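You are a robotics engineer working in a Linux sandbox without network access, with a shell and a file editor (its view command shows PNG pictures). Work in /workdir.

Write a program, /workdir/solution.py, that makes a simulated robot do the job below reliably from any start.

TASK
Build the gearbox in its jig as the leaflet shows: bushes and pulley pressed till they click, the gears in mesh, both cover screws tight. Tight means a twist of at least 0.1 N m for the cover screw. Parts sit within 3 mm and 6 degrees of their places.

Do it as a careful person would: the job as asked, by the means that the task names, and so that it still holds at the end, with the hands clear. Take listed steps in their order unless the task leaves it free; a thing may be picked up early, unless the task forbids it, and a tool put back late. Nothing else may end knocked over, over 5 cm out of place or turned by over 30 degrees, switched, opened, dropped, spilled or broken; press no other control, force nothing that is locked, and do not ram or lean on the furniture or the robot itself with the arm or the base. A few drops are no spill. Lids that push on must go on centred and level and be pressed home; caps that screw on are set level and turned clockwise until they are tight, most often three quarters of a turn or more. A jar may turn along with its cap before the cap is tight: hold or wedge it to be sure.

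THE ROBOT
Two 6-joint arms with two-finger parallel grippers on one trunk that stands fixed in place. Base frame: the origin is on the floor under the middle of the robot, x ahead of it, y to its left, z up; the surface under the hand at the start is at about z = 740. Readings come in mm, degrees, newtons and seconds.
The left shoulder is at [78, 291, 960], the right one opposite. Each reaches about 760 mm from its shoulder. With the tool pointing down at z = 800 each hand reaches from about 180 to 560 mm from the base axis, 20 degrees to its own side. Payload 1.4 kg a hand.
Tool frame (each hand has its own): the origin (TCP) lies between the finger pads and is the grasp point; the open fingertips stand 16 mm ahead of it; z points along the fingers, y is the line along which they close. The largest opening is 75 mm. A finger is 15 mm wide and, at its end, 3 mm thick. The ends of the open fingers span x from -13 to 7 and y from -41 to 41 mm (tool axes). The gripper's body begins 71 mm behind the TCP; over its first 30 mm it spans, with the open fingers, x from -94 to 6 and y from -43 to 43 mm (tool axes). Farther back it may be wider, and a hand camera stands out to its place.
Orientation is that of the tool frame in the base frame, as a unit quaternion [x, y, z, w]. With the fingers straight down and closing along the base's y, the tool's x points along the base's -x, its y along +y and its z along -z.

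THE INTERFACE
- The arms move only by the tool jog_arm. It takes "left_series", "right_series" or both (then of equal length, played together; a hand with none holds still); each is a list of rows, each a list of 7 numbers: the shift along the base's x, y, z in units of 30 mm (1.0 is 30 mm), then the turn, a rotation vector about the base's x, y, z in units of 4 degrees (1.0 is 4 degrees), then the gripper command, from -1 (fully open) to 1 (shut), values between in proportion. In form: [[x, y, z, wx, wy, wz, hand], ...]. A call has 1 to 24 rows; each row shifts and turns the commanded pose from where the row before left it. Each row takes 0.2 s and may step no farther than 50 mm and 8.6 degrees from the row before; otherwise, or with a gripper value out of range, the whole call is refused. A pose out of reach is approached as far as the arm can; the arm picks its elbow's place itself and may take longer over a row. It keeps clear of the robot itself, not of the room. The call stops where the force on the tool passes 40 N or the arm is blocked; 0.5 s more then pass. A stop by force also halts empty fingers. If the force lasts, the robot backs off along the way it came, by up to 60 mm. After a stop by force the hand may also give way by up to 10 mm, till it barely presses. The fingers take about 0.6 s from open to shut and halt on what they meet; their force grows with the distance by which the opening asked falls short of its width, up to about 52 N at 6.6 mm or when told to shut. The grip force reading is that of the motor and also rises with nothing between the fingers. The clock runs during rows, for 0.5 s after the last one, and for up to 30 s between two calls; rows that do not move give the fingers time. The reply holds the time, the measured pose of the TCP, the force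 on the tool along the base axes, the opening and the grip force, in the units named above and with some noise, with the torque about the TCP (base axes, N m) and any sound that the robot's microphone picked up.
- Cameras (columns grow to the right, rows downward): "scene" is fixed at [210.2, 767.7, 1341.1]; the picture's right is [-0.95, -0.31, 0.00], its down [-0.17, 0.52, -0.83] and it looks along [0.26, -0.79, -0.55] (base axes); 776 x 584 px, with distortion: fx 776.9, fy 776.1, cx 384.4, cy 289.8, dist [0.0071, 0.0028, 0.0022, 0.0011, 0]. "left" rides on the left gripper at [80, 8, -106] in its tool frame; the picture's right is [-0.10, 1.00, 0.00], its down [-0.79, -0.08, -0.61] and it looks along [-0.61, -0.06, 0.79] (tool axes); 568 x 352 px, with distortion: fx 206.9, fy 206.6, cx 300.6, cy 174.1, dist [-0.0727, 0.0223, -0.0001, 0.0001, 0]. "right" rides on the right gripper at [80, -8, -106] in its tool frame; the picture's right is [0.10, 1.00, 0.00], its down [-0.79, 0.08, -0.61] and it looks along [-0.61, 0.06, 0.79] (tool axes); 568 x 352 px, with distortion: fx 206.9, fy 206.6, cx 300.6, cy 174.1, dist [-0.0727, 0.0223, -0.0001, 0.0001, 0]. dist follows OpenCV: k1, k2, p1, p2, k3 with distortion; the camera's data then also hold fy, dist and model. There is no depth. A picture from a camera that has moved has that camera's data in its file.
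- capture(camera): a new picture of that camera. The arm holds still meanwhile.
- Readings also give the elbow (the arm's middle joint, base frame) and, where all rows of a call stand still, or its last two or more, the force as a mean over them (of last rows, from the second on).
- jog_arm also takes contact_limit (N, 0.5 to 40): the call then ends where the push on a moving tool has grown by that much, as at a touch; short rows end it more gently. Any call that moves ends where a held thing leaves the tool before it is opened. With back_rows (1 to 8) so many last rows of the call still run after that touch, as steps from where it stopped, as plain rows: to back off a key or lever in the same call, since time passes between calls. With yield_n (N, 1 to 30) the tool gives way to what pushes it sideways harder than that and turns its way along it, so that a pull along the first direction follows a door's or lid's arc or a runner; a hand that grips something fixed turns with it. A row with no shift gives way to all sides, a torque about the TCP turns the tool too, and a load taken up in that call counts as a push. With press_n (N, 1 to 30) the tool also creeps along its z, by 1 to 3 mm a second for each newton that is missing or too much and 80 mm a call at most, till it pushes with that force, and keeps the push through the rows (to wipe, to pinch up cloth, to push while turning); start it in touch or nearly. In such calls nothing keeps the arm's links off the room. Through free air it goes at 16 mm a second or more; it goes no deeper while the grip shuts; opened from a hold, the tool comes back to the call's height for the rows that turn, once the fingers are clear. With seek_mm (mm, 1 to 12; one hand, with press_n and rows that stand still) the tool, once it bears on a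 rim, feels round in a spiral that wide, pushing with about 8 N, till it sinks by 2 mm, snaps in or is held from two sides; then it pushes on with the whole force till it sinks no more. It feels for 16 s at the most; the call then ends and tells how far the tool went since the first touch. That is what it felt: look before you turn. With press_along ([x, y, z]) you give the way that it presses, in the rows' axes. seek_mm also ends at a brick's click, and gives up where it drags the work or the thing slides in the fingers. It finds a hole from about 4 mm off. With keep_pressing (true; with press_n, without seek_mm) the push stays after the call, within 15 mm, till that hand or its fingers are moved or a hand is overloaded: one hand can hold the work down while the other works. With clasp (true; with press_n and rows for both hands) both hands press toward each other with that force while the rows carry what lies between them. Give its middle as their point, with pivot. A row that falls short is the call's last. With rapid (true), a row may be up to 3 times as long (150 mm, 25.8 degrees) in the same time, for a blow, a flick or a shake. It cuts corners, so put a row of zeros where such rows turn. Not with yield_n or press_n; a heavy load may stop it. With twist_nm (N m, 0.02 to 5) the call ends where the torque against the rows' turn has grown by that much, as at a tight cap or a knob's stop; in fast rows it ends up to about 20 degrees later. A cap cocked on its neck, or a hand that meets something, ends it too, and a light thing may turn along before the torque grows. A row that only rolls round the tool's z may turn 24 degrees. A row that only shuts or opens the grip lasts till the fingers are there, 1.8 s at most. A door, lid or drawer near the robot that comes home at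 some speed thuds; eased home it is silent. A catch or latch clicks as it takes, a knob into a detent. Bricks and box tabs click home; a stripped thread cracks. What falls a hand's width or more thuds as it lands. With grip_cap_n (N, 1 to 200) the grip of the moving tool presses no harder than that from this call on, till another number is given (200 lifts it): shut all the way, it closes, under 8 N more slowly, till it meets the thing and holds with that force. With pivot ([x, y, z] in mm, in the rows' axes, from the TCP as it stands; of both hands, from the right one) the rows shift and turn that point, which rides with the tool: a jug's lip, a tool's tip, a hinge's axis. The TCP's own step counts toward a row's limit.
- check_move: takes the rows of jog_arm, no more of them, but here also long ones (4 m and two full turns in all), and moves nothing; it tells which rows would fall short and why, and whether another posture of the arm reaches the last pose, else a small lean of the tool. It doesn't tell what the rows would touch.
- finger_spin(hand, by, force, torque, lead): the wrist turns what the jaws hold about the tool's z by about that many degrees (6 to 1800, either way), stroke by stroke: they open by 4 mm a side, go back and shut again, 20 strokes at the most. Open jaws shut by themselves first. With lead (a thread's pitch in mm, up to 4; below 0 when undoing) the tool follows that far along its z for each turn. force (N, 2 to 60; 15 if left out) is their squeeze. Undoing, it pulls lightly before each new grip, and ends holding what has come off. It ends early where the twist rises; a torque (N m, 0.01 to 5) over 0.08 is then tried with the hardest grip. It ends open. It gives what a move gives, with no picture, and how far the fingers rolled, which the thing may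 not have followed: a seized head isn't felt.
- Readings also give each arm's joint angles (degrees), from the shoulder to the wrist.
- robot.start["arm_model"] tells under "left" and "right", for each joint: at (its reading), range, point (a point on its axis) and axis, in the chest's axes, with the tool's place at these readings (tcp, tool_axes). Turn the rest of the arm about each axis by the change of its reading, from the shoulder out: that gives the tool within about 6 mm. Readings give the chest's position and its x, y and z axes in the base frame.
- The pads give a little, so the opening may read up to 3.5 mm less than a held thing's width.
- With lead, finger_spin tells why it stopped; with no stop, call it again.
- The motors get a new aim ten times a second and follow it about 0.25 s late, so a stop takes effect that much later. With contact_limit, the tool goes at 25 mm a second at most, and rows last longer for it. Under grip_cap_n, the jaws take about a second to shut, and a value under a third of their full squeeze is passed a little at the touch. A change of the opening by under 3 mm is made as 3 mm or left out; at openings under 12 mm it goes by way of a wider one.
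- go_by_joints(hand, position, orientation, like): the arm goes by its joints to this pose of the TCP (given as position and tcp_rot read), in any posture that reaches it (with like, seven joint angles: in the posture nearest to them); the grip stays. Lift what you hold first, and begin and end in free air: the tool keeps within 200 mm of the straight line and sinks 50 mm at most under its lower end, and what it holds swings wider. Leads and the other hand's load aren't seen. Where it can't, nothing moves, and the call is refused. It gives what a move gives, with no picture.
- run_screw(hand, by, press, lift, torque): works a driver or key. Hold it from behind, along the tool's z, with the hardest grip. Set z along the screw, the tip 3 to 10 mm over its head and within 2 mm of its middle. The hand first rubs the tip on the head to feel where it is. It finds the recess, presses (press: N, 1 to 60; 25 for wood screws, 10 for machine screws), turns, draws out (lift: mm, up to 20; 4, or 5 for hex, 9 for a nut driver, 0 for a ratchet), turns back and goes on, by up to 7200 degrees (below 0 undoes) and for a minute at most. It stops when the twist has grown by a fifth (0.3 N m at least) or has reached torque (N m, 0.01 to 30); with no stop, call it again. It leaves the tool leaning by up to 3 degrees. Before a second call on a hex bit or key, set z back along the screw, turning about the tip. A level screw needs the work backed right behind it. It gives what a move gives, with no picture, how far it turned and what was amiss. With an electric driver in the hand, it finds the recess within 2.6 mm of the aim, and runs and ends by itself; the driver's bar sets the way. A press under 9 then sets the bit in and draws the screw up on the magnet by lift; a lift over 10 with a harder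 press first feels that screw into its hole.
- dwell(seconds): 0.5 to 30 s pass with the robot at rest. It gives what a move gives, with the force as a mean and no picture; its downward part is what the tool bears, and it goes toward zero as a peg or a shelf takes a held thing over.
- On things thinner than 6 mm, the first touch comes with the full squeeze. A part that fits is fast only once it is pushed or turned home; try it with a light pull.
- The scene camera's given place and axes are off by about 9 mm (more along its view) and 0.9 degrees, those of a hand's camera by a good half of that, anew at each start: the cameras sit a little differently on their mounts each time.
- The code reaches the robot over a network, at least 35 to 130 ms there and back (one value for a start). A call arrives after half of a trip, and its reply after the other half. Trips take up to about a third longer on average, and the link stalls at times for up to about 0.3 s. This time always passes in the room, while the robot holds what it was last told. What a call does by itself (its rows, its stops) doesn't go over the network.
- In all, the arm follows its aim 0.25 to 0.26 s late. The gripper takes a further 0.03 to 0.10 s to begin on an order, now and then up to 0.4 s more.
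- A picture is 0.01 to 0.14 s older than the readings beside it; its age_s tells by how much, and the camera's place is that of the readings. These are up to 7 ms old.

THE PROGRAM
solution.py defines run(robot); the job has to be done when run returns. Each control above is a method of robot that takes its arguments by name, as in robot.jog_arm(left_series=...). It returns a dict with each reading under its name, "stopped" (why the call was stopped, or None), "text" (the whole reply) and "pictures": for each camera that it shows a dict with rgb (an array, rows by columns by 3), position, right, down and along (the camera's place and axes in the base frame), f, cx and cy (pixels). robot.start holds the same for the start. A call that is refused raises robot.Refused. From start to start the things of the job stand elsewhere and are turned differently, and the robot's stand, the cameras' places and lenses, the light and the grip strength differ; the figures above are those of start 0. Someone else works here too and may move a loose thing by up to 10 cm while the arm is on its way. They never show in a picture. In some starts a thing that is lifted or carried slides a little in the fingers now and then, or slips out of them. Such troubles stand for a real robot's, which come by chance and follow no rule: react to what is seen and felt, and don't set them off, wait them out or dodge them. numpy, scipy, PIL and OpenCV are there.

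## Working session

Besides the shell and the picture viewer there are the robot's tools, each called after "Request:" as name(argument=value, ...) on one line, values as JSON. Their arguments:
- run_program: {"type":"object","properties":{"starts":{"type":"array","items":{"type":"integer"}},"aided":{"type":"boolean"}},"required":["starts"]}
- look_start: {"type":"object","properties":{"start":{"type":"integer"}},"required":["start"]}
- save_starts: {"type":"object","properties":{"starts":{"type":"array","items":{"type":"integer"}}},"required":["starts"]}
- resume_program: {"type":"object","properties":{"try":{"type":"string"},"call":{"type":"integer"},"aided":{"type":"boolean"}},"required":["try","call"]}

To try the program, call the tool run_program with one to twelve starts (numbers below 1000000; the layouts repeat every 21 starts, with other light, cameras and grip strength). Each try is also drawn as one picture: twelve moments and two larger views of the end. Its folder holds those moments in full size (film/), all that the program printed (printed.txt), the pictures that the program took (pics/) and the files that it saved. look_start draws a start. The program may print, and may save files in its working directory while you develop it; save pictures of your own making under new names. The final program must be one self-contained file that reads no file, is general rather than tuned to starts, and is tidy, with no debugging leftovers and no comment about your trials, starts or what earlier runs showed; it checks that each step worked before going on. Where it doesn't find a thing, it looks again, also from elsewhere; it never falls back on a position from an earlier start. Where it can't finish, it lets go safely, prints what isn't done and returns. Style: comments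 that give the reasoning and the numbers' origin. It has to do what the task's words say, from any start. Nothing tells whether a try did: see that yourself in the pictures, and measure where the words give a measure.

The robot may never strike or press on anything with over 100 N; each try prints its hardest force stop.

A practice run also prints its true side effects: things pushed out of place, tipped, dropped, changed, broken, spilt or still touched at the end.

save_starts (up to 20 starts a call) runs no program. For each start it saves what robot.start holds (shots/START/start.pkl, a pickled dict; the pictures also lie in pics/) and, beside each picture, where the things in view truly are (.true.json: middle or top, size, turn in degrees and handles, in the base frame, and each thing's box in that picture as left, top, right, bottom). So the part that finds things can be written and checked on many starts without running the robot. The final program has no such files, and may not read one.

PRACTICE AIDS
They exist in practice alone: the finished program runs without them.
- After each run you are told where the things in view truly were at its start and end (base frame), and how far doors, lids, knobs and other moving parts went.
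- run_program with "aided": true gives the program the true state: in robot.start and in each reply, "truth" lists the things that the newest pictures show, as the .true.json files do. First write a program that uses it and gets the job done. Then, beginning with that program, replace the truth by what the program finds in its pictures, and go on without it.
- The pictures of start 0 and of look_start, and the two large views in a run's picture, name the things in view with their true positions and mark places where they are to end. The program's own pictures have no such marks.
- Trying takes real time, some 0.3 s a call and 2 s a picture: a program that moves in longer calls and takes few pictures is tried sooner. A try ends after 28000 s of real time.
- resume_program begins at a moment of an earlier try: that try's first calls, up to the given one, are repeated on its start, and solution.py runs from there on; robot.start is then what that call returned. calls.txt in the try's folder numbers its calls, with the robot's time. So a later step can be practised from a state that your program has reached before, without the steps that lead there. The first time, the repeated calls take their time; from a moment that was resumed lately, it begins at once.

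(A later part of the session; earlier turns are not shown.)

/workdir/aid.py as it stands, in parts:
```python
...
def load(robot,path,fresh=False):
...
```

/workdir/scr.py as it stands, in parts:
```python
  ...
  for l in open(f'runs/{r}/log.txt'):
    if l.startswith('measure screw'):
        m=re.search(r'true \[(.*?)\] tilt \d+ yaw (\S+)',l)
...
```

```bash
cd /workdir; for s in 0 ; do echo "== $s"; grep -E "^(stroke|measure screw|tight)" runs/031_start$s/log.txt | sed -E 's/true \[[^]]*\] tilt [A-Za-z0-9.]* //; s/ +/ /g; s/\[ /[/g; s/measure screw/  m/' | cut -c1-110 | sed -n 1,135p; done
```

```text
== 0
  m 0.46 [0.1 -0.1 -0.2 0.3 0.2 0. ] yaw 155.0 | err [0.2 -0.2 -0.3] lean 0.3
strokes 3.56 left 25 [49.5 -100.5] #440 t611 cpu39
  m 0.7 [0.1 -0. 0.4 0.1 0.1 0. ] yaw 155.0 | err [0.1 -0.1 0.2] lean 0.2
stroke [-1.6 0.3 0.6] 9.0 [41.5 6.2]
stroke [-0.5 0.4 2. ] 18.0 0
  m 0.62 [0.1 -0. 0.6 0.2 0.2 0. ] yaw 15.0 | err [0.1 -0.1 0.1] lean 0.2
stroke [-0.9 0.7 -1.6] 9.6 [41.6 -0.5]
  m 0.78 [0.1 -0.1 0.2 0.4 0.4 0. ] yaw -133.0 | err [0.2 -0.2 0.2] lean 0.5
stroke [-1.9 0.8 -3.7] 9.6 [41.5 2. ]
stroke [-1.6 1.2 -3. ] 9.6 [41.5 11.9]
stroke [-0.6 0.8 0.3] 9.0 [41.7 6.5]
  m 0.61 [0.1 -0.1 0.2 0.2 0.3 0. ] yaw 141.0 | err [0.2 -0.1 0. ] lean 0.3
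stroke [0.4 0.4 0.9] 9.3 [41.6 3.6]
stroke [0.7 0.7 -0.3] 9.3 [41.6 3.1]
stroke [0.2 0.2 -0.3] 9.6 [41.6 2.6]
  m 0.56 [0.1 -0.1 0. 0.3 0.3 0. ] yaw 52.0 | err [0.2 -0.2 -0.4] lean 0.5
stroke [-0.4 0.7 1.3] 9.3 [41.7 7. ]
stroke [0.1 0.8 0.9] 9.3 [41.6 8.3]
stroke [-1.6 1.7 -0.6] 9.3 [41.6 2.4]
  m 0.58 [0.2 -0.1 0.2 0.5 0.4 0. ] yaw -37.0 | err [0.3 -0.3 0.5] lean 0.6
stroke [-0.5 1. -0.4] 9.3 [41.7 -1.6]
stroke [-0.9 0.4 -0.3] 9.3 [41.6 5.1]
  m 0.53 [0. -0. -0. 0.1 0.1 0. ] yaw 21.0 | err [0.1 -0.1 -0.6] lean 0.2
stroke [-0.4 0.6 0.2] 9.0 [41.6 10. ]
  m 0.53 [0.1 -0.1 0.4 0.2 0.2 0. ] yaw -38.0 | err [0.1 -0.1 0.4] lean 0.3
stroke [-0.4 0.9 -0.3] 9.0 [41.6 11.1]
  m 0.47 [0.1 -0.1 0.6 0.3 0.2 0. ] yaw -38.0 | err [0.1 -0.1 0.2] lean 0.4
stroke [-1.1 0.9 -0.4] 9.0 [41.6 5.4]
  m 0.53 [0.1 -0.1 0.6 0.2 0.2 0. ] yaw -40.0 | err [0.2 -0.1 0.2] lean 0.3
stroke [-0.1 0.7 -0. ] 9.0 [41.6 8.1]
  m 0.67 [-0. 0. -0.6 0.1 -0.1 -0. ] yaw -40.0 | err [-0. 0. -1.] lean 0.1
stroke [-0.9 1.2 -0.6] 9.0 [41.6 9.2]
  m 0.53 [-0. 0. 0.3 0.1 -0. -0. ] yaw -41.0 | err [-0. -0. -0.] lean 0.1
stroke [1.1 -1.1 0.2] 9.0 [41.7 2.1]
  m 0.5 [0.1 -0.1 0.5 0.1 0.1 -0. ] yaw -42.0 | err [0.1 -0.1 0.2] lean 0.2
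stroke [-0.1 0.4 -0.1] 9.0 [41.6 1.8]
  m 0.62 [-0. 0. -0.5 0.1 -0.1 -0. ] yaw -42.0 | err [-0.1 0. -0.8] lean 0.2
stroke [-0.8 0.7 -0.8] 9.0 [41.6 -0.3]
  m 0.47 [0.1 -0.1 0.6 0.3 0.2 0. ] yaw -42.0 | err [0.1 -0.1 0.3] lean 0.3
stroke [1.4 -0.7 -0.1] 9.0 [41.6 -13.8]
tight -2.95 0 3.36
  m 0.58 [0.1 -0.1 0.8 0.3 0.4 0. ] yaw -43.0 | err [0.2 -0.2 0.5] lean 0.5
  m 0.46 [-0. 0. 0.6 -0.2 0.2 0. ] yaw 175.0 | err [2.1 0.1 -1.5] lean 0.3
strokes 4.93 right 35 [80.5 -24.5] #679 t1057 cpu52
  m 0.53 [-0.1 0. -0.2 -0. -0.1 0. ] yaw 175.0 | err [1.8 0. -2.3] lean 0.1
stroke [1.7 -0.1 1. ] 9.6 [29.2 7.8]
stroke [1.1 1. 1.5] 9.3 [29.2 0.3]
stroke [-0.4 -0.2 -0.3] 9.6 [29.1 4.8]
  m 0.61 [0. -0. 0.7 -0. -0. -0. ] yaw -140.0 | err [0. -0. 0.6] lean 0.0
stroke [-0.3 1. 0.9] 9.6 [29.1 6.3]
stroke [0.6 1.3 0.1] 9.6 [29.2 1. ]
stroke [0.1 0.8 1.1] 9.3 [29.2 2.9]
  m 0.5 [-0. 0. 0.5 0. 0.2 0. ] yaw -94.0 | err [0. -0. 0.6] lean 0.2
stroke [-0.6 0.4 -0.1] 9.3 [29.2 6.2]
stroke [-0.5 1. -0.3] 9.6 [29.2 9.9]
stroke [0.4 0.8 2.4] 18.6 0
  m 0.66 [0. 0. 0.7 0. 0.3 0. ] yaw 54.0 | err [0.1 -0. 0.2] lean 0.3
stroke [-0.6 1.2 1.4] 9.3 [29.2 5.6]
stroke [-0. -0.4 1.3] 9.3 [29. 1.1]
stroke [0. 1.2 -1.3] 9.6 [29.2 8.8]
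  m 0.54 [-0.1 0. -0.8 0.1 -0.2 -0. ] yaw 104.0 | err [-0.2 0. -1.2] lean 0.2
stroke [-0.5 1.4 -0.6] 9.3 [29.2 0.9]
stroke [0.2 0.1 0.5] 9.3 [29.2 7. ]
stroke [0.4 1.6 1.7] 18.3 0
  m 0.51 [0.1 0. -0.7 0.2 0.4 0. ] yaw -106.0 | err [0.2 -0.1 -0.7] lean 0.4
stroke [-0.6 0.9 0.4] 9.3 [29. 5.4]
stroke [-1.2 0.6 -0.9] 9.3 [29.2 8.9]
stroke [-1.5 -0.6 -0.1] 9.6 [29.1 -0.3]
  m 0.54 [-0.1 0. 0.2 -0. -0.1 -0. ] yaw -59.0 | err [-0.1 0. -0.6] lean 0.1
stroke [-1.2 1.3 0.3] 9.6 [29.1 -4.4]
stroke [0.1 0.8 -0. ] 9.3 [29.2 5.8]
  m 0.54 [0. 0. 0.3 0. 0.1 -0. ] yaw 91.0 | err [0.1 -0. -0. ] lean 0.1
stroke [-1.8 0.7 0.2] 9.3 [29.3 7.2]
  m 0.78 [0.1 0. -1. 0.2 0.3 0. ] yaw -13.0 | err [0.2 -0. -1.7] lean 0.4
stroke [0.2 0. 0.1] 9.6 [29. 10.4]
  m 0.66 [0.2 -0. -0.1 0.1 0.5 0. ] yaw -112.0 | err [0.3 -0. -0.1] lean 0.5
stroke [-0.5 -0.2 -0.2] 0.0 0
  m 0.64 [0.1 0. -0.9 0.2 0.2 0. ] yaw -119.0 | err [0.1 -0. -0.9] lean 0.3
stroke [0.2 -0.1 0.6] 0.0 0
  m 0.63 [0.2 -0. -0.3 0.2 0.7 0. ] yaw -129.0 | err [0.4 -0.1 -0.3] lean 0.7
stroke [0.1 1.1 0.2] 0.0 0
  m 0.55 [0. 0. -1. 0.1 0.1 0. ] yaw -141.0 | err [0.1 -0. -0.9] lean 0.1
stroke [0.1 0.5 0.3] 0.0 0
  m 0.66 [0.1 0. -0.7 0.2 0.3 0. ] yaw -141.0 | err [0.2 -0. -0.7] lean 0.3
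stroke [0.2 0.4 0.1] 0.0 0
  m 0.49 [-0.1 0. -0.8 0.1 -0.2 -0. ] yaw -141.0 | err [-0.1 0. -0.8] lean 0.2
stroke [-1.2 0.3 -0.1] 0.0 0
  m 0.4 [-0. 0. -0.4 0. -0.1 0. ] yaw -141.0 | err [-0. 0. -0.4] lean 0.1
stroke [0.6 -1.3 0.4] 0.0 0
  m 0.46 [0. 0. -0.5 0.1 0.1 0. ] yaw -141.0 | err [0.1 -0. -0.5] lean 0.2
stroke [-0.2 0.7 0.2] 0.0 0
  m 0.74 [0.1 0. -0.4 0.2 0.3 0. ] yaw -141.0 | err [0.2 -0. -0.4] lean 0.4
stroke [-1.2 -0. 0.6] 0.0 0
  m 0.57 [0.1 0. -0.3 0.2 0.2 0. ] yaw -141.0 | err [0.1 -0. -0.3] lean 0.3
stroke [0.2 -0.1 0.5] 9.0 [29.1 12. ]
  m 0.64 [-0.1 0.1 -0.4 0.1 -0.4 -0. ] yaw -142.0 | err [-0.3 0. -0.7] lean 0.5
stroke [-0.5 0.2 -0.6] 0.0 0
  m 0.6 [0.2 0. -0.3 0.1 0.5 0. ] yaw -142.0 | err [0.3 -0. -0.6] lean 0.5
stroke [0.6 0.8 -0.4] 0.0 0
  m 0.69 [0. 0. -0.7 0.2 0.2 0. ] yaw -143.0 | err [0.1 -0. -0.9] lean 0.3
stroke [-1.4 0.4 0. ] 9.0 [29. 11.8]
  m 0.6 [0.1 0. -0.2 0.1 0.3 0. ] yaw -143.0 | err [0.2 -0. -0.6] lean 0.3
stroke [1. -0.3 0.2] 9.0 [29. 7.2]
  m 0.61 [0.1 0. -0.7 0.2 0.2 0. ] yaw -144.0 | err [0.2 -0. -1. ] lean 0.3
stroke [0.2 0.6 0.4] 0.0 0
  m 0.76 [-0. 0. -0.6 0.1 -0.2 -0. ] yaw -144.0 | err [-0.1 0. -1. ] lean 0.2
stroke [0.7 -0.3 -0.2] 0.0 0
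  m 0.64 [0.2 0. -0.7 0.2 0.6 0. ] yaw -144.0 | err [0.4 -0.1 -1. ] lean 0.6
stroke [-1.2 -1. 0.4] 0.0 0
  m 0.64 [0.2 0. -0.7 0.2 0.5 0. ] yaw -144.0 | err [0.3 -0.1 -1.1] lean 0.6
stroke [0.8 -0.3 0.7] 0.0 0
  m 0.66 [0.2 -0. -0.2 0.1 0.5 0. ] yaw -145.0 | err [0.3 -0.1 -0.6] lean 0.5
stroke [-2. 0.1 0.4] 0.0 0
  m 0.6 [0.1 -0. -0.1 0. 0.4 0. ] yaw -145.0 | err [0.2 -0. -0.4] lean 0.4
stroke [-0.4 -1. 0.1] 0.0 0
  m 0.64 [0.2 -0. -0.7 0.3 0.7 0. ] yaw -144.0 | err [0.4 -0.1 -1.1] lean 0.7
stroke [-0.7 0.3 0. ] 9.3 [29.2 4.4]
  m 0.66 [0.1 -0. -0.2 0. 0.2 -0. ] yaw -146.0 | err [0.1 -0. -0.6] lean 0.2
stroke [-1.1 0.4 -0.2] 0.0 0
  m 0.68 [0.1 0. -0.6 0.1 0.2 0. ] yaw -146.0 | err [0.2 -0. -0.9] lean 0.2
stroke [0.5 1.2 0.1] 0.0 0
  m 0.69 [0.1 -0. -0.2 0. 0.2 0. ] yaw -147.0 | err [0.2 -0. -0.5] lean 0.2
stroke [-0.5 0.3 0.3] 0.0 0
  m 0.63 [0.2 -0. -0.6 0.2 0.6 0. ] yaw -147.0 | err [0.3 -0.1 -0.9] lean 0.6
stroke [-0.7 -0.3 0.3] 0.0 0
  m 0.43 [0. 0. -0.4 0.1 0. 0. ] yaw -147.0 | err [0. -0. -0.8] lean 0.1
stroke [-1.6 -0. -0.2] 0.0 0
  m 0.8 [0.3 -0. -0.1 0.2 1. 0. ] yaw -147.0 | err [0.6 -0.1 -0.5] lean 1.0
stroke [-0. 0. 0.3] 9.0 [29.1 5.2]
  m 0.66 [0.2 0. -0.2 0.2 0.4 0. ] yaw -148.0 | err [0.3 -0. -0.5] lean 0.5
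stroke [0. -0.1 0.1] 0.0 0
  m 0.57 [0. 0. -0.3 0.2 -0.1 -0. ] yaw -147.0 | err [0. -0. -0.7] lean 0.2
stroke [-0.1 0.3 -0.4] 0.0 0
  m 0.67 [-0.1 0. -0.3 0.1 -0.4 -0. ] yaw -147.0 | err [-0.2 0. -0.6] lean 0.5
stroke [-1.2 0.1 0.2] 0.0 0
```

```bash
cd /workdir; ls runs | grep -E "^0(29|30)"; cat ex15.py | head -70; for d in runs/030_*; do echo == $d; tail -42 $d/log.txt | cut -c1-200; done | head -120
```

```text
029_start0
029_start5
029_start8
030_start4
030_start5
030_start6
030_start8
from dev_run import *
import l_job
L=l_job.LEAFLET;L[:]=[L[0],L[11],L[12]]
class X(Dev):
    def fetch_early(s): pass
    def tighten(self, screw):
        arm, pitch, yaws = self.strokes(screw)
        at = lambda height, yaw,p=pitch: tool_over(np.r_[screw.at[:2], COVER_TOP + height], yaw, p)
        along = lambda height, yaws: [arm.calibration.joints_for(at(height, yaw))[0] for yaw in yaws]
        self.make_room(arm)
        self.travel(arm, at(20, yaws[0]), 18)
        seat, proud = screw.T, 6.2
        tests=[(10,0)]*2+[(20,0)]*2+[(35,0)]*2+[(60,0)]*3+[(60,'slow'),(60,'slow'),(60,'fast'),(60,'fast'),(60,'dip'),(60,'dip')]
        def state(): 
            tz=arm.torque[2]+np.cross(arm.at-screw.at,arm.force)[2]/1000
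            return '%.2f/%.2f'%(step_between(arm.command,arm.read)[5],tz)
        for stroke in range(45):
            screw.T = shifted(seat, max(proud,0) * UP)
            if stroke % 4 == 0 or proud < 1: self.measure(screw, self.look(arm))
            F,how=(60,0) if proud>1.6 else (10,0) if proud>0 else tests.pop(0)
            height = max(proud - 1, 0.3)
            arm.line(at(height + 2, yaws[0]), 20, learn=0.3)
            arm.settle(at(height + 1.5, yaws[0]), 1, 1.5, 2)
            arm.line(at(height, yaws[0]), 8)
            if proud < 2: arm.push(-1.5 * UP, rows=2)
            miss = step_between(at(height, yaws[0]), arm.T)[:3]
            arm.jog([], max(0,9.6-6.6*F/52) if F<50 else 0, rest=5)
            start, opening, s0 = arm.T, arm.opening, state()
            h=height - (1 if stroke < 3 else 0.3)
            if how=='slow': arm.follow(along(h,np.linspace(yaws[0],yaws[0]-24,20)))
            elif how=='fast':
                P=[forward(arm.side,j+arm.bias(j))[0] for j in along(h,yaws[::3])];rows=[]
                for T in P:
                    st=step_between(arm.command,T);arm.command=T;rows.append([*map(float,st/[30,30,30,4,4,4]),1.0])
                r=self.robot.jog_arm(**{arm.side+'_series':rows},rapid=True);arm.note(r)
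                if r['stopped']: arm.command=arm.read.copy()
            elif how=='dip': arm.follow(along(h,yaws[:len(yaws)//2]))
            else: arm.follow(along(h, yaws))
            out=[state()]
            if proud<1.6:
                for _ in range(3): arm.note(self.robot.dwell(seconds=0.5));out.append(state())
            done = -step_between(start, arm.T)[5]
            proud = proud - done / 360
            self.tell("stroke", stroke, F,how, miss, opening, arm.opening, "done %.0f proud %.1f grip %s" % (done, proud,arm.reply[arm.side+'_grasp_force']),s0,'->',*out, arm.force)
            arm.set_opening(18)
            arm.line(shifted(arm.T, 3 * UP), 20)
            if not tests or "crack" in arm.heard: break
            arm.follow(along(height + 3.5, np.linspace(yaws[0] - done, yaws[0], int(abs(done) / 7.5) + 2)), learn=0.2)
        screw.T = seat
        arm.line(shifted(arm.T, 20 * UP))
        self.measure(screw, self.look(arm))
        for arm in self.arms.values():
            yaw=heading(screw.at-BASES[arm.side])
            if min(arm.calibration.joints_for(at(h,yaw,0))[1] for h in (0,20))>3:
                self.make_room(arm);self.travel(arm,at(20,yaw,0),18)
                for tq in (.1,.2,.3):
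                    self.look(arm);arm.line(at(3,yaw,0),20,learn=.4);self.look(arm);arm.settle(at(2,yaw,0),.6,1);arm.line(at(.3,yaw,0),8);arm.push(-1.5*UP,rows=2)
                    r=self.robot.finger_spin(hand=arm.side,by=90,torque=tq,lead=1.0);arm.note(r);arm.command=arm.read.copy();arm.adrift=True
                    log('SPIN',tq,[l for l in r['text'].split('\n') if not l.startswith(('left_','right_','chest'))])
                    arm.set_opening(18);arm.line(at(12,yaw,0),20,learn=.4);self.measure(screw,self.look(arm))
                break
def run(robot):
    j=X(Spy(robot))
    try: j.build()
    except Exception: log(traceback.format_exc());print('EXC')
    log('END calls',j.robot.n,'t',j.robot.t)
== runs/030_start4
stroke 12 10 0 [ 0.2 -0.   0.6] 9.5 9.5 done 164 proud 0.2 grip 30.0 0.30/-0.01 -> 0.97/0.04 1.04/0.01 1.04/0.03 1.04/0.01 [-1.5  0.5  0.4]
measure screw 0.69 [ 0.  -0.  -0.7  0.1 -0.1  0. ] true [490. 155. 786.] tilt 0 yaw -104.0 | err [-0.  -0.  -0.8] lean 0.1
stroke 13 10 0 [-0.8 -0.5  0.4] 9.5 9.5 done 165 proud -0.2 grip 30.5 0.41/-0.00 -> 0.72/0.08 0.91/0.04 0.91/0.03 0.91/0.06 [-1.7  0.5  0.4]
measure screw 0.5 [ 0.  -0.  -0.7  0.1  0.   0. ] true [490. 155. 786.] tilt 0 yaw -103.0 | err [ 0.  -0.  -1.1] lean 0.1
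stroke 14 10 0 [-1.2 -0.7  0.5] 9.5 9.5 done 165 proud -0.7 grip 29.6 0.26/-0.02 -> 0.89/0.12 0.95/0.03 0.95/0.02 0.95/0.01 [-1.6  0.6  0.1]
measure screw 0.58 [ 0.1 -0.  -0.3  0.1  0.2  0. ] true [490. 155. 786.] tilt 0 yaw -104.0 | err [ 0.1 -0.1 -0.6] lean 0.3
stroke 15 10 0 [0.2 0.7 0.2] 9.5 9.7 done 165 proud -1.1 grip 28.6 0.41/-0.00 -> 0.78/0.10 0.82/-0.01 0.82/0.03 0.82/0.04 [-1.7  0.4  0.6]
measure screw 0.58 [ 0.1 -0.1 -0.9  0.2  0.3  0. ] true [490. 155. 786.] tilt 0 yaw -104.0 | err [ 0.2 -0.1 -1.3] lean 0.4
stroke 16 20 0 [-0.2 -0.7  0.2] 9.2 9.5 done 165 proud -1.6 grip 33.6 0.43/0.05 -> 0.78/0.09 0.75/0.01 0.75/0.02 0.75/0.01 [-1.5  0.4  0.2]
measure screw 0.53 [ 0.1 -0.   1.4  0.2  0.3  0. ] true [490. 155. 786.] tilt 0 yaw -105.0 | err [ 0.2 -0.1  1. ] lean 0.3
stroke 17 20 0 [0.  0.3 0.6] 9.5 9.2 done 165 proud -2.0 grip 29.4 0.38/0.02 -> 0.60/0.04 0.60/-0.03 0.60/-0.01 0.60/-0.02 [-1.7  0.7  0.5]
measure screw 0.56 [ 0.1 -0.  -0.2  0.1  0.1  0. ] true [490. 155. 786.] tilt 0 yaw -106.0 | err [ 0.1 -0.1 -0.6] lean 0.2
stroke 18 35 0 [-0.9  0.4  0.3] 9.2 9.2 done 165 proud -2.5 grip 35.9 0.51/-0.00 -> 0.61/0.07 0.74/-0.00 0.74/0.05 0.74/0.01 [-1.4  0.6  0.6]
measure screw 0.57 [ 0.2 -0.1 -0.4  0.3  0.5  0. ] true [490. 155. 786.] tilt 0 yaw -107.0 | err [ 0.3 -0.2 -0.7] lean 0.6
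stroke 19 35 0 [ 2.1 -0.2  0.7] 9.5 9.2 done 165 proud -3.0 grip 32.4 0.56/0.06 -> 0.68/0.05 0.70/0.03 0.70/0.04 0.70/0.03 [-1.6  0.2  0.3]
measure screw 0.57 [ 0.1 -0.1 -0.7  0.3  0.4  0. ] true [490. 155. 786.] tilt 0 yaw -107.0 | err [ 0.3 -0.2 -1. ] lean 0.5
stroke 20 60 0 [-0.1 -0.2  0.2] 9.2 9.2 done 164 proud -3.4 grip 53.9 0.58/0.03 -> 1.47/0.22 1.41/0.06 1.41/0.05 1.41/0.01 [-2.   0.3  0. ]
measure screw 0.72 [ 0.  -0.  -0.9  0.1  0.1 -0. ] true [490. 155. 786.] tilt 0 yaw -114.0 | err [ 0.1 -0.1 -1.2] lean 0.1
stroke 21 60 0 [0.3 0.1 0.2] 9.2 9.2 done 164 proud -3.9 grip 54.4 0.23/0.02 -> 1.12/0.22 1.31/0.08 1.31/0.08 1.31/0.08 [-1.7  0.3  0.1]
measure screw 0.58 [-0.   0.  -0.6  0.   0.   0. ] true [490. 155. 786.] tilt 0 yaw -115.0 | err [-0.  -0.  -0.9] lean 0.0
stroke 22 60 0 [ 0.4 -1.1  0.4] 9.2 9.2 done 164 proud -4.3 grip 54.4 0.35/0.06 -> 1.29/0.16 1.44/0.05 1.44/0.08 1.44/0.09 [ 0.  -0.1  0.4]
measure screw 0.57 [ 0.2 -0.1 -0.7  0.4  0.6  0. ] true [490. 155. 786.] tilt 0 yaw -115.0 | err [ 0.4 -0.2 -1. ] lean 0.7
stroke 23 60 slow [-0.6  0.7 -0.1] 9.2 8.9 done 24 proud -4.4 grip 53.4 0.05/0.04 -> 0.67/0.07 0.86/0.06 0.86/-0.00 0.86/0.04 [-0.4 -0.  -0.5]
measure screw 0.5 [-0.1  0.  -0.8 -0.  -0.2 -0. ] true [490. 155. 786.] tilt 0 yaw -115.0 | err [-0.1  0.  -1.1] lean 0.2
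stroke 24 60 slow [-0.2  0.2  0.4] 9.2 8.9 done 24 proud -4.5 grip 54.3 0.16/-0.01 -> 0.60/0.04 0.60/0.07 0.60/0.03 0.60/0.04 [ 1.4 -1.1 -0.4]
measure screw 0.65 [ 0.  -0.  -0.7  0.1  0.1  0. ] true [490. 155. 786.] tilt 0 yaw -116.0 | err [ 0.1 -0.1 -1. ] lean 0.2
stroke 25 60 fast [0.2 0.2 0.9] 9.2 8.9 done 157 proud -4.9 grip 54.3 0.19/-0.02 -> 1.06/0.17 1.06/0.07 1.06/0.03 1.06/0.06 [-1.5  0.1 -0.1]
measure screw 0.58 [ 0.  -0.  -1.   0.1  0.1 -0. ] true [490. 155. 786.] tilt 0 yaw -116.0 | err [ 0.1 -0.1 -1.4] lean 0.1
stroke 26 60 fast [0.5 0.6 0.5] 9.2 8.9 done 157 proud -5.3 grip 54.0 0.02/0.01 -> 0.96/0.13 0.90/0.06 0.88/0.04 0.88/0.06 [-0.6  0.1  0.7]
measure screw 0.63 [-0.   0.  -0.5 -0.  -0.1  0. ] true [490. 155. 786.] tilt 0 yaw -116.0 | err [-0.1  0.  -0.8] lean 0.1
stroke 27 60 dip [-0.2  0.7 -0.2] 9.2 8.9 done 74 proud -5.5 grip 54.2 0.22/-0.01 -> 1.11/0.12 1.14/0.10 1.14/0.10 1.14/0.10 [ 1.1 -1.   0.6]
measure screw 0.57 [ 0.   0.   1.3  0.   0.1 -0. ] true [490. 155. 786.] tilt 0 yaw -116.0 | err [0.  0.  0.9] lean 0.1
stroke 28 60 dip [-0.2  0.5  0.5] 9.2 8.9 done 75 proud -5.7 grip 54.3 0.33/-0.01 -> 1.01/0.19 1.03/0.10 1.03/0.08 1.03/0.11 [-0.4 -0.3 -0.5]
measure screw 0.62 [-0.  -0.2  0.5  0.5 -0.1  0. ] true [490. 155. 786.] tilt 0 yaw -117.0 | err [-0.1 -0.3  0.2] lean 0.5
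  !! 445 the twist at the wrist rose to the torque asked for
SPIN 0.1 ['time_s: 872.1', 'fingers rolled: 40.0', 'strokes: 2', 'stopped: the twist at the wrist rose to the torque asked for']
measure screw 0.67 [-0.  -0.  -1.5 -0.  -0.   0. ] true [490. 155. 786.] tilt 0 yaw -117.0 | err [-0.   0.  -1.8] lean 0.0
SPIN 0.2 ['time_s: 898.2', 'fingers rolled: 90.0', 'strokes: 2']
measure screw 0.65 [-0.1 -0.2 -0.7  0.5 -0.3  0. ] true [490. 155. 786.] tilt 0 yaw -117.0 | err [-0.2 -0.3 -1. ] lean 0.5
SPIN 0.3 ['time_s: 930.3', 'fingers rolled: 90.0', 'strokes: 2']
measure screw 0.72 [ 0.1  0.1  2.4 -0.2  0.2  0. ] true [490. 155. 786.] tilt 0 yaw -117.0 | err [0.1 0.1 2.1] lean 0.2
END calls 479 t 951.4
== runs/030_start5
stroke 8 60 0 [ 0.2 -0.2 -0.2] 9.5 9.5 done 150 proud 2.4 grip 53.2 0.04/-0.03 -> 0.38/0.04 [ 2.5 -2.7 -0.7]
stroke 9 60 0 [ 1.2 -0.2  0.2] 9.5 9.5 done 150 proud 2.0 grip 52.8 -0.00/-0.02 -> 0.11/0.06 [-5.2  1.3 -2.1]
stroke 10 60 0 [ 0.7 -0.3  0.6] 9.2 9.2 done 150 proud 1.6 grip 52.2 -0.26/0.02 -> 0.08/0.11 [-3.2  2.   1.2]
stroke 11 60 0 [-0.1  0.9 -0.4] 9.5 9.5 done 150 proud 1.2 grip 52.7 0.06/0.02 -> 0.26/-0.01 [ 2.2 -0.9  1. ]
measure screw 0.69 [-0.1  0.   0.5 -0.1 -0.   0. ] true [490.  55. 787.] tilt 0 yaw -177.0 | err [-0.1  0.1  0.4] lean 0.1
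stroke 12 10 0 [ 0.   0.9 -0.1] 9.7 9.2 done 150 proud 0.8 grip 25.0 0.04/-0.03 -> 0.17/0.07 0.17/0.05 0.17/0.05 0.17/0.02 [-2.1  0.8  0.1]
measure screw 0.47 [-0.1  0.1  0.5 -0.2 -0.1  0. ] true [490.  55. 787.] tilt 0 yaw 51.0 | err [-0.1  0.1 -0.1] lean 0.2
stroke 13 10 0 [-0.2  0.4  0.5] 9.7 9.2 done 150 proud 0.4 grip 29.1 -0.03/0.01 -> 0.33/0.10 0.40/0.04 0.40/0.07 0.40/0.07 [-1.2  0.6  0.3]
measure screw 0.58 [-0.   0.   0.7 -0.1 -0.   0. ] true [490.  55. 786.] tilt 0 yaw -3.0 | err [-0.   0.   0.8] lean 0.1
stroke 14 10 0 [-0.3  1.   0.4] 9.5 9.5 done 150 proud -0.1 grip 26.9 0.05/-0.02 -> 0.44/0.08 0.48/0.00 0.48/0.03 0.48/0.06 [-1.1  0.4  0.4]
measure screw 0.75 [-0.   0.1  1.3 -0.3 -0.1  0. ] true [490.  55. 786.] tilt 0 yaw -3.0 | err [-0.1  0.2  1. ] lean 0.4
stroke 15 10 0 [ 0.4  0.6 -0.3] 9.5 9.5 done 150 proud -0.5 grip 27.3 -0.17/-0.03 -> 0.37/0.16 0.37/0.04 0.37/0.01 0.37/0.01 [-1.4  0.5 -0.1]
measure screw 0.54 [-0.   0.   1.2 -0.1 -0.1  0. ] true [490.  55. 786.] tilt 0 yaw -4.0 | err [-0.1  0.1  0.8] lean 0.1
stroke 16 10 0 [-0.7  1.   0.2] 9.5 9.2 done 150 proud -0.9 grip 29.3 -0.02/0.01 -> 0.16/0.05 0.32/0.03 0.32/0.00 0.32/0.02 [-0.3 -0.1  0.7]
measure screw 0.67 [-0.1  0.1  1.  -0.4 -0.3  0. ] true [490.  55. 786.] tilt 0 yaw -4.0 | err [-0.1  0.2  0.7] lean 0.5
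stroke 17 20 0 [-0.3  1.5 -0.2] 9.5 9.2 done 149 proud -1.3 grip 31.7 0.11/0.04 -> 0.65/0.08 0.76/0.04 0.76/0.04 0.76/0.04 [-1.2  0.5  0.8]
measure screw 0.61 [-0.   0.   1.4 -0.1 -0.   0. ] true [490.  55. 786.] tilt 0 yaw -4.0 | err [-0.   0.1  1.1] lean 0.1
stroke 18 20 0 [1.  0.2 0.2] 9.5 9.2 done 150 proud -1.7 grip 31.6 0.10/0.03 -> 0.44/0.11 0.44/0.03 0.44/0.04 0.44/0.04 [-1.   0.2  0.5]
measure screw 0.61 [-0.   0.   1.3 -0.2 -0.   0. ] true [490.  55. 786.] tilt 0 yaw -5.0 | err [-0.   0.1  0.9] lean 0.2
stroke 19 35 0 [-0.1  0.5  0.3] 9.5 9.2 done 150 proud -2.1 grip 33.2 0.26/0.05 -> 0.59/0.08 0.61/0.01 0.61/0.06 0.61/-0.01 [-1.   0.2  0.5]
measure screw 0.64 [-0.1  0.1  1.  -0.3 -0.2  0. ] true [490.  55. 786.] tilt 0 yaw -5.0 | err [-0.1  0.2  0.6] lean 0.3
stroke 20 35 0 [0.1 0.3 0.2] 9.2 9.2 done 150 proud -2.5 grip 34.3 -0.17/0.04 -> 0.53/0.09 0.47/0.01 0.47/0.01 0.47/0.05 [-1.7  1.   0.3]
measure screw 0.63 [-0.   0.   1.  -0.1 -0.   0. ] true [490.  55. 786.] tilt 0 yaw -5.0 | err [-0.   0.   0.6] lean 0.1
stroke 21 60 0 [0.3 0.2 0.1] 9.2 9.2 done 149 proud -3.0 grip 53.3 -0.08/0.05 -> 1.08/0.12 0.91/0.06 0.91/0.06 0.91/0.13 [ 0.6 -0.2  0.6]
measure screw 0.61 [ 0.  -0.   0.9  0.   0.1 -0. ] true [490.  55. 786.] tilt 0 yaw -11.0 | err [ 0.  -0.   0.6] lean 0.1
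stroke 22 60 0 [-0.1  0.2  0.3] 9.2 9.2 done 150 proud -3.4 grip 53.5 0.15/0.07 -> 0.89/0.13 0.89/0.04 0.89/0.05 0.89/0.06 [-1.3  0.7  0.7]
measure screw 0.53 [ 0.  -0.   1.   0.   0.1 -0. ] true [490.  55. 786.] tilt 0 yaw -12.0 | err [ 0.  -0.   0.6] lean 0.1
stroke 23 60 0 [ 0.1 -0.   0.1] 9.0 9.2 done 149 proud -3.8 grip 52.6 -0.02/0.09 -> 0.53/0.18 0.39/0.01 0.39/0.02 0.39/-0.00 [0.4 0.3 0.9]
measure screw 0.64 [-0.   0.   0.9 -0.1 -0.  -0. ] true [490.  55. 786.] tilt 0 yaw -13.0 | err [-0.   0.   0.6] lean 0.1
stroke 24 60 slow [-0.7  0.7  0.2] 9.0 9.0 done 25 proud -3.9 grip 52.8 -0.01/0.05 -> -0.38/-0.09 -0.38/-0.01 -0.38/-0.01 -0.38/-0.01 [-0.1 -0.4  0.1]
measure screw 0.43 [-0.   0.   1.3 -0.  -0.   0. ] true [490.  55. 786.] tilt 0 yaw -14.0 | err [-0.   0.1  0.9] lean 0.1
stroke 25 60 slow [1.  0.5 0.6] 9.0 9.0 done 24 proud -3.9 grip 53.1 -0.31/0.04 -> 0.15/-0.02 0.15/0.01 0.15/-0.01 0.15/0.01 [ 0.3 -1.2  0.6]
measure screw 0.47 [ 0.1 -0.1 -0.1  0.5  0.3  0. ] true [490.  55. 786.] tilt 0 yaw -15.0 | err [ 0.2 -0.3 -0.5] lean 0.6
stroke 26 60 fast [0.3 0.9 0.1] 9.0 9.0 done 135 proud -4.3 grip 52.3 0.03/-0.01 -> 0.43/0.13 0.62/0.06 0.62/0.12 0.62/0.11 [-1.2  0.5  0.2]
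measure screw 0.47 [-0.   0.   0.8 -0.1 -0.1 -0. ] true [490.  55. 786.] tilt 0 yaw -15.0 | err [-0.   0.1  0.4] lean 0.2
stroke 27 60 fast [-0.3  0.1  0. ] 9.0 9.0 done 135 proud -4.7 grip 53.1 -0.10/0.01 -> 0.72/0.15 0.51/0.08 0.51/0.11 0.51/0.08 [-1.2  0.3 -0.3]
measure screw 0.56 [-0.   0.   1.1 -0.  -0.   0. ] true [490.  55. 786.] tilt 0 yaw -15.0 | err [-0.   0.   0.8] lean 0.0
stroke 28 60 dip [0.9 0.1 0.4] 9.0 9.2 done 67 proud -4.9 grip 52.9 -0.09/-0.00 -> 0.93/0.15 0.92/0.04 0.92/0.08 0.92/0.08 [ 0.7 -0.8  0.6]
measure screw 0.46 [-0.   0.   1.  -0.1 -0.  -0. ] true [490.  55. 786.] tilt 0 yaw -16.0 | err [-0.   0.   0.6] lean 0.1
stroke 29 60 dip [ 0.9 -0.4 -0.3] 9.0 9.2 done 66 proud -5.0 grip 52.8 -0.45/0.07 -> 1.04/0.13 1.04/0.12 1.04/0.05 1.04/0.10 [ 0.1 -0.4  0.2]
measure screw 0.61 [ 0.   0.   1.1 -0.   0.1 -0. ] true [490.  55. 786.] tilt 0 yaw -16.0 | err [0.  0.  0.7] lean 0.1
END calls 473 t 813.0
== runs/030_start6
stroke 13 10 0 [0.  0.4 0.3] 8.1 8.1 done 165 proud -0.2 grip 0.0 -0.11/-0.00 -> -0.16/-0.03 0.02/0.00 -0.02/-0.03 -0.02/0.03 [0.1 0.  0.6]
measure screw 0.03 [-0.  0.  0. -0. -0.  0.] true [509. 114. 792.] tilt 4 yaw 109.0 | err [-19.   -9.   -6.3] lean 0.0
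stroke 14 10 0 [0.3 0.7 0.4] 8.2 8.2 done 165 proud -0.7 grip 0.1 -0.15/0.01 -> -0.02/0.00 0.08/-0.01 0.08/-0.01 0.08/0.03 [-1.2  0.4 -0.1]
measure screw 0.12 [ 0.  -0.  -0.3  0.  -0.   0. ] true [510. 114. 792.] tilt 3 yaw 107.0 | err [-20.   -9.   -6.6] lean 0.0
stroke 15 10 0 [ 1.1 -0.5  0.5] 8.4 8.4 done 165 proud -1.1 grip 0.0 0.16/0.01 -> 0.27/0.01 0.27/0.01 0.27/0.00 0.27/-0.02 [-1.1  0.2 -0.1]
measure screw 0.0 [-0.  0.  0. -0. -0.  0.] true [514. 111. 793.] tilt 0 yaw 109.0 | err [-24.   -6.   -7.3] lean 0.0
stroke 16 20 0 [ 1.  -0.   0.4] 6.8 6.8 done 165 proud -1.6 grip 0.0 0.18/0.01 -> 0.04/0.00 0.04/0.03 0.04/0.01 0.04/-0.01 [-1.3 -0.   0.2]
measure screw 0.09 [-0.   0.  -0.4 -0.  -0.   0. ] true [515. 110. 793.] tilt 0 yaw 110.0 | err [-25.   -5.   -7.7] lean 0.0
stroke 17 20 0 [ 0.6 -0.3 -0.1] 7.3 7.5 done 165 proud -2.1 grip 0.3 0.07/0.01 -> -0.21/-0.04 0.03/-0.02 0.03/-0.01 0.03/0.01 [ 0.  -0.3  0.4]
measure screw 0.03 [-0.   0.  -0.1 -0.  -0.   0. ] true [515. 110. 793.] tilt 0 yaw 110.0 | err [-25.   -5.   -7.4] lean 0.0
stroke 18 35 0 [-0.3  0.3 -0. ] 5.0 4.8 done 166 proud -2.5 grip 0.2 0.01/-0.03 -> 0.49/0.04 -0.06/-0.01 -0.06/-0.01 -0.06/0.03 [-0.1 -0.3  0. ]
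measure screw 0.17 [-0.   0.   3.3 -0.1 -0.1 -0. ] true [512. 113. 792.] tilt 4 yaw 111.0 | err [-22.   -7.9  -3. ] lean 0.1
stroke 19 35 0 [0.5 0.2 0.2] 5.7 5.7 done 166 proud -3.0 grip 0.1 0.16/-0.04 -> -0.04/0.04 -0.04/-0.01 -0.04/0.04 -0.04/0.03 [-1.   0.   0.1]
measure screw 0.16 [-0.   0.   2.9 -0.1 -0.   0. ] true [512. 113. 792.] tilt 3 yaw 111.0 | err [-22.   -7.9  -3.4] lean 0.1
stroke 20 60 0 [ 1.5 -0.6  0.3] 0.0 0.0 done 165 proud -3.4 grip 39.1 -0.03/0.01 -> 0.10/0.03 0.18/0.00 0.18/-0.01 0.18/0.01 [-1.2  0.4 -0.2]
measure screw 0.14 [-0.   0.   3.1 -0.1 -0.  -0. ] true [512. 113. 792.] tilt 2 yaw 110.0 | err [-22.   -7.9  -3.2] lean 0.1
stroke 21 60 0 [ 0.7 -0.2  0.3] 0.0 0.0 done 165 proud -3.9 grip 38.5 0.17/-0.00 -> 0.09/0.08 0.09/0.01 0.09/0.03 0.09/0.00 [-1.2  0.3  0.5]
measure screw 0.03 [ 0.   0.   0.8 -0.   0.  -0. ] true [512. 112. 792.] tilt 1 yaw 110.0 | err [-22.   -7.   -5.5] lean 0.0
stroke 22 60 0 [-0.2 -1.1  0.2] 0.0 0.0 done 165 proud -4.4 grip 38.5 -0.12/0.02 -> 0.18/0.01 0.33/0.01 0.33/0.01 0.33/-0.01 [-1.1  0.2 -0.2]
measure screw 0.03 [-0.  -0.  -0.7  0.  -0.  -0. ] true [512. 113. 792.] tilt 3 yaw 110.0 | err [-22.   -8.   -7.1] lean 0.0
stroke 23 60 slow [-0.2  0.4  0.3] 0.0 0.0 done 24 proud -4.4 grip 39.1 0.00/0.01 -> 0.13/0.03 0.17/0.00 0.17/0.01 0.17/0.01 [ 0.1 -0.2  0.1]
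measure screw 0.03 [ 0.   0.   0.1 -0.   0.   0. ] true [514. 111. 793.] tilt 0 yaw 112.0 | err [-24.   -6.   -7.2] lean 0.0
stroke 24 60 slow [-1.2 -0.1 -0.1] 0.0 0.0 done 24 proud -4.5 grip 39.2 0.01/-0.02 -> 0.19/0.04 0.19/-0.02 0.19/-0.02 0.19/0.02 [ 0.9 -1.  -0.3]
measure screw 0.03 [-0.   0.  -0.3  0.  -0.  -0. ] true [514. 111. 793.] tilt 0 yaw 112.0 | err [-24.   -6.   -7.7] lean 0.0
stroke 25 60 fast [-0.2 -0.2  0.3] 0.0 0.0 done 158 proud -4.9 grip 39.1 0.10/-0.01 -> -0.05/0.05 -0.09/0.03 -0.09/0.00 -0.09/0.03 [-1.5  0.6  0.1]
measure screw 0.06 [-0.  -0.  -0.9  0.  -0.  -0. ] true [514. 111. 793.] tilt 0 yaw 112.0 | err [-24.   -6.   -8.2] lean 0.0
stroke 26 60 fast [-0.6 -0.4  0.1] 0.0 0.0 done 158 proud -5.4 grip 38.9 0.08/-0.01 -> -0.13/0.03 0.03/-0.01 0.03/-0.02 0.03/0.01 [-0.7  0.1  0.2]
measure screw 0.06 [-0.  0. -0. -0. -0.  0.] true [514. 111. 793.] tilt 0 yaw 112.0 | err [-24.   -6.   -7.4] lean 0.0
stroke 27 60 dip [-0.4 -0.  -0.2] 0.0 0.0 done 75 proud -5.6 grip 39.6 -0.15/0.03 -> 0.08/0.05 0.08/0.03 0.08/0.00 0.08/0.04 [ 0.5 -0.5  0. ]
measure screw 0.0 [-0.   0.   0.1 -0.  -0.  -0. ] true [514. 111. 793.] tilt 0 yaw 112.0 | err [-24.   -6.   -7.3] lean 0.0
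stroke 28 60 dip [-0.1 -0.2  0.1] 0.0 0.0 done 75 proud -5.8 grip 38.9 0.15/0.04 -> 0.12/0.05 0.26/0.03 0.26/0.02 0.26/0.02 [ 0.9 -0.7  0. ]
measure screw 0.19 [ 0.   0.   2.3 -0.1  0.1  0. ] true [509. 113. 792.] tilt 0 yaw 118.0 | err [-19.  -8.  -4.] lean 0.1
  !! 563 the jaws are shut, and hold nothing
```

```bash
cd /workdir; cat > yawlog.py <<'E'
import sys,re,numpy as np
for s in sys.argv[2:]:
    out=[];last=None;st=[];tw=[]
    print('== start',s)
    for l in open(f'runs/{sys.argv[1]}_start{s}/log.txt'):
        if l.startswith('strokes'): out.append('\n  '+' '.join(l.split()[2:4])+':')
        elif l.startswith('stroke '):
            st.append('.' if ']' in l.split(']',1)[1] else ('x' if float(l.split(']')[1].split()[0])<8.2 else 'm'))
        elif l.startswith('measure screw') and 'yaw' in l:
            y=float(l.split('yaw')[1].split()[0]); out.append(''.join(st)+('%d '%y if y!=last else ''));st=[];last=y
        elif l.startswith('tight'): out.append('TIGHT')
    print(''.join(out)[:1500])
E
python3 yawlog.py 031 0 1 3 5 10 14 19; python3 - <<'E'
import json,pickle
T=json.load(open('/workdir/shots/0/pics/000_scene.true.json'))
print([t['name'] for t in T['things']]); print([k for k in T])
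for c in ('scene','left','right'):
  for t in json.load(open(f'/workdir/shots/0/pics/000_{c}.true.json'))['things']:
    if 'driver' in t['name'] or t['name']=='cover screw': print(t)
E
```

```text
== start 0
155 
  left 25:.m15 .-133 ...141 ...52 ...-37 ..21 .-38 ..-40 ..-41 .-42 ..TIGHT.-43 175 
  right 35:...-140 ...-94 ..m54 ...104 ..m-106 ...-59 ..91 .-13 .-112 x-119 x-129 x-141 xxxxxx.-142 xx-143 ..-144 xxxx-145 xx-144 .-146 xx-147 xxx.-148 x-147 xxx-148 
  right 35:xxx-149 xx-150 .-151 xxxx.-153 xx-154 xxxxxxx-155 xxxxxxx-156 x-155 x-156 xxxxxxxx-157 xx.xxmx-165 x.xxxxxxxx
  right 35:xxx-166 xxx.x.-167 x-166 xxxxx-167 xx-166 x-167 xx-166 x.-167 xxx-168 x-169 xxxxx-170 x-169 x-170 .xxxx-172 TIGHT.
== start 1
-153 
  left 40:...-57 ...37 m..-143 ...-51 m..129 ...-142 ...-51 .m-141 .129 .40 .19 xx18 xx7 xx6 x-5 xx.-6 x.x.-7 ..xxx-8 .-9 x-8 xxxx-9 .-19 .xx-18 x.-19 .-20 x-19 xxxx
  left 40:xxx.-20 x-19 x.-20 xxx-19 .-20 xxxx.-21 x-20 x.-21 .x-20 x.-21 ..TIGHT.166 
  right 35:m.m62 .m-44 mm..110 ...156 ...-157 .m99 .-6 m.m-109 ...-63 ..87 .-12 x-20 x-36 .-37 x-48 .-49 x-48 mxxmm.-49 x-48 xxxxxxxxx-47 xxx.-48 
  right 35:xxxmx-47 xx.-48 x-47 mxxmmx-46 xxxx-47 xmx-46 xx-47 mxxxxxxxx.-48 x-47 m-48 x-47 xx-46 x-47 x-48 x-50 xx.xx-51 xx-50 x-51 xx-50 xx
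  right 35:xxxxx.x-51 x-50 xxmxxx-49 xxxxxxxxxx-51 xxx-52 xxx.x.-68 xxxxxxx-69 x-68 mxx-69 xx-68 xxxx-69 xxxx-68 
  right 35:xx-69 x-68 xxxx-69 x-68 xx-69 xx-68 x-69 x-68 x-69 xmxxxmx-68 x-69 .-70 ..x-69 xx-71 xxxxxxxxxxxxxm.xxxxxxmx-72 xx
  right 35:x-73 xx-72 x-73 xx-72 x-73 xxxxmxx-72 x-73 xxxx-74 x-73 x-74 xxxmmxmmxxxxxxxxmxxxxxxx-75 x-74 xxx-75 x-74 mmmm
  right 35:mxx-75 .x-74 xx-75 x-74 x-75 xxxxmxxx-76 x-77 x-76 xxxxxxx-77 xx-76 xx-77 x-76 mmxxxxmx.-77 x-76 .-77 xx-76 .xxxmxxxxTIGHT.-77 
== start 3
140 
  left 25:m..167 ...35 m.m-127 ...98 ...-33 .-57 .-58 .-59 x.-70 .-71 .-91 .xTIGHT.-92 -138 
  left 30:.m105 mm..-134 ..m-14 ...-15 ...-14 m..107 ...x35 x16 x12 x2 x-9 x-11 xxxxxxxxxxxxxx.-17 x-16 xxxx
  left 30:xmxxxxxxxxxxxmx.-24 x-23 xxx.-26 xxx-25 xx-26 xx-25 x-26 x-25 xxxxxxxx-24 xx-25 xxxx-24 xx-25 xxx-24 xxxxx
  left 30:xxxmxmxxxxx.-28 x-27 xx-26 xxxmxxxxxx-25 x-26 x-25 xxx-26 xx-25 xxxxxxxxxxxx-24 xxxxxxxxxx-23 
  left 30:xx-24 x-23 mx-24 x-23 xxxxxxxxxxxxxxxxxxxxxxxxxxxxxxxxxxxxxmxxxxxx-22 x-23 x-22 xm
  left 30:x-23 xxxxxxxxxxxxxxxxxxxxxxxxxxxxxxxxxxxxxxxxxxx-22 x-23 x-22 xx-23 xx-22 xxxx
  left 30:x-23 x-22 x-23 xx-22 x-23 xx-22 xxxxx-23 xxx-22 xxx.-26 xx-25 xxxxxxxxxxx-24 x-25 x-24 xxxxxxxx-25 x-24 xxxxxxxxxx
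== start 5
135 
  left 25:...45 ...-46 ..m12 mm.-138 ...133 .-16 .-58 ..-59 x-60 .-105 ..-107 ..-109 TIGHT.-110 -137 
  right 25:...131 .m-21 .-168 ..m-112 ...160 ...70 .32 .31 .30 .TIGHT.29 
== start 10
-168 
  right 35:...-80 ...7 ..m-175 ...-87 ...2 ...94 ...-173 .98 .9 .-1 x-4 x-7 .-15 .-16 .xx-17 mx-16 .-49 xxxx-48 xxxxxxxxxxxxxxxxxx-47 xxxmxxx
  right 35:xxxxxxxxxxxxxxxxxxx-46 xmxxmxxmmmmmxxxxxxxxxxx.xxxxx-47 xx-46 xxmmxmxxxx-47 xxxx-46 
  right 35:mx-47 mmx-46 xmx-47 x-46 mxxxxxxxxxxxxmxx.xxxxxxxxxxmmxxxx-45 xxxxxxxxxxxxxxxxxxmxxm
  right 35:xmmxxx-44 x-45 xxxxxxxxxxx-44 x-45 xmxmxxxmxxxmmxmmxmmxxmxxmxxmxxxxmmmxmxxxmmx-44 mm
  right 35:mx-45 mxmxxxmmx-44 .-45 xx-44 x-45 xxmxmmxxx-44 x-45 x-44 mxxxxxxxxxmxxxxmxxxxmxxxxxmxmmxmxxxxxx
  right 35:xxxmx-45 mx-44 .-45 .xmxxmmmxxxxmxxxxxxmmxxxxxxxxxxxmx-44 x-45 xmxxxxxxxxmxxxxxxxxxm
== start 14
124 
  right 30:m..-110 mm.129 ..m-109 ...-105 .m132 mm..-107 m..12 ...13 .-66 .-72 xx-85 x-86 xx-87 x-97 x-106 xxxxxxxx-107 xx-108 xxxx-109 
  right 30:.-111 .-113 ...-114 xxxx..-118 ..TIGHT.112 
  right 25:m..141 ...8 m..39 ...-96 ..-66 .-81 .-82 .-83 .TIGHT.-84 
== start 19
-155 
  left 25:...72 m..102 ...-29 ...-166 .40 .8 .7 .x6 .-3 .-17 ..-18 TIGHT.-162 
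  right 25:..m-104 ...167 ...80 ...-8 ..53 .5 .1 .0 .-1 .-2 TIGHT.-3 
['gearbox case', 'stepped shaft', 'short shaft', 'black shaft', 'brass pinion', 'cream double gear', 'gear spacer', 'blue gear', 'gearbox cover', 'flanged bush', 'flanged bush', 'flanged bush', 'cover screw', 'cover screw', 'red pulley', 'long socket screw']
['time_s', 'things']
{'name': 'cover screw', 'centre': [457.0, 132.0, 744.0], 'size': [11.0, 11.0, 33.0], 'yaw': 156.0, 'tilt': 84, 'foot_top_z': [737.0, 751.0], 'box': [361, 378, 385, 398]}
{'name': 'cover screw', 'centre': [626.0, 36.0, 744.0], 'size': [11.0, 11.0, 33.0], 'yaw': -154.0, 'tilt': 84, 'foot_top_z': [736.0, 752.0], 'box': [268, 309, 282, 326]}
{'name': 'cover screw', 'centre': [457.0, 132.0, 744.0], 'size': [11.0, 11.0, 33.0], 'yaw': 156.0, 'tilt': 84, 'foot_top_z': [737.0, 751.0], 'box': [287, 156, 295, 171]}
{'name': 'cover screw', 'centre': [626.0, 36.0, 744.0], 'size': [11.0, 11.0, 33.0], 'yaw': -154.0, 'tilt': 84, 'foot_top_z': [736.0, 752.0], 'box': [255, 217, 268, 222]}
{'name': 'cover screw', 'centre': [457.0, 132.0, 744.0], 'size': [11.0, 11.0, 33.0], 'yaw': 156.0, 'tilt': 84, 'foot_top_z': [737.0, 751.0], 'box': [402, 156, 414, 168]}
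{'name': 'cover screw', 'centre': [626.0, 36.0, 744.0], 'size': [11.0, 11.0, 33.0], 'yaw': -154.0, 'tilt': 84, 'foot_top_z': [736.0, 752.0]}
```

```bash
cd /workdir; ls runs/031_start0 runs/031_start0/pics | head -30; ls runs/031_start0/pics | wc -l; du -sh runs; df -h /workdir | tail -1; ls v; cat runs/031_start0/calls.txt | sed -n 600,606p | cut -c1-300
```

```text
runs/031_start0:
calls.txt
film
film.png
log.pkl
log.txt
pics
printed.txt
solution.py

runs/031_start0/pics:
000_left.json
000_left.png
000_right.json
000_right.png
000_scene.json
000_scene.png
004_right.json
004_right.png
006_right.json
006_right.png
008_right.json
008_right.png
011_right.json
011_right.png
013_right.json
013_right.png
015_right.json
015_right.png
018_right.json
620
1.8G	runs
/dev/vda        252G  4.6G   77G   6% /
a.png
b.png
c01.txt
c02.txt
cal0.png
cal1.png
cal19.png
cal5.png
f_left.png
f_right.png
leaf5.png
sc0.png
sc1.png
sc2.png
sc3.png
600 932.5 s capture
601 933.5 s jog_arm
602 934.5 s jog_arm
603 935.4 s jog_arm
604 936.3 s jog_arm
605 937.5 s jog_arm
606 939.0 s jog_arm
```

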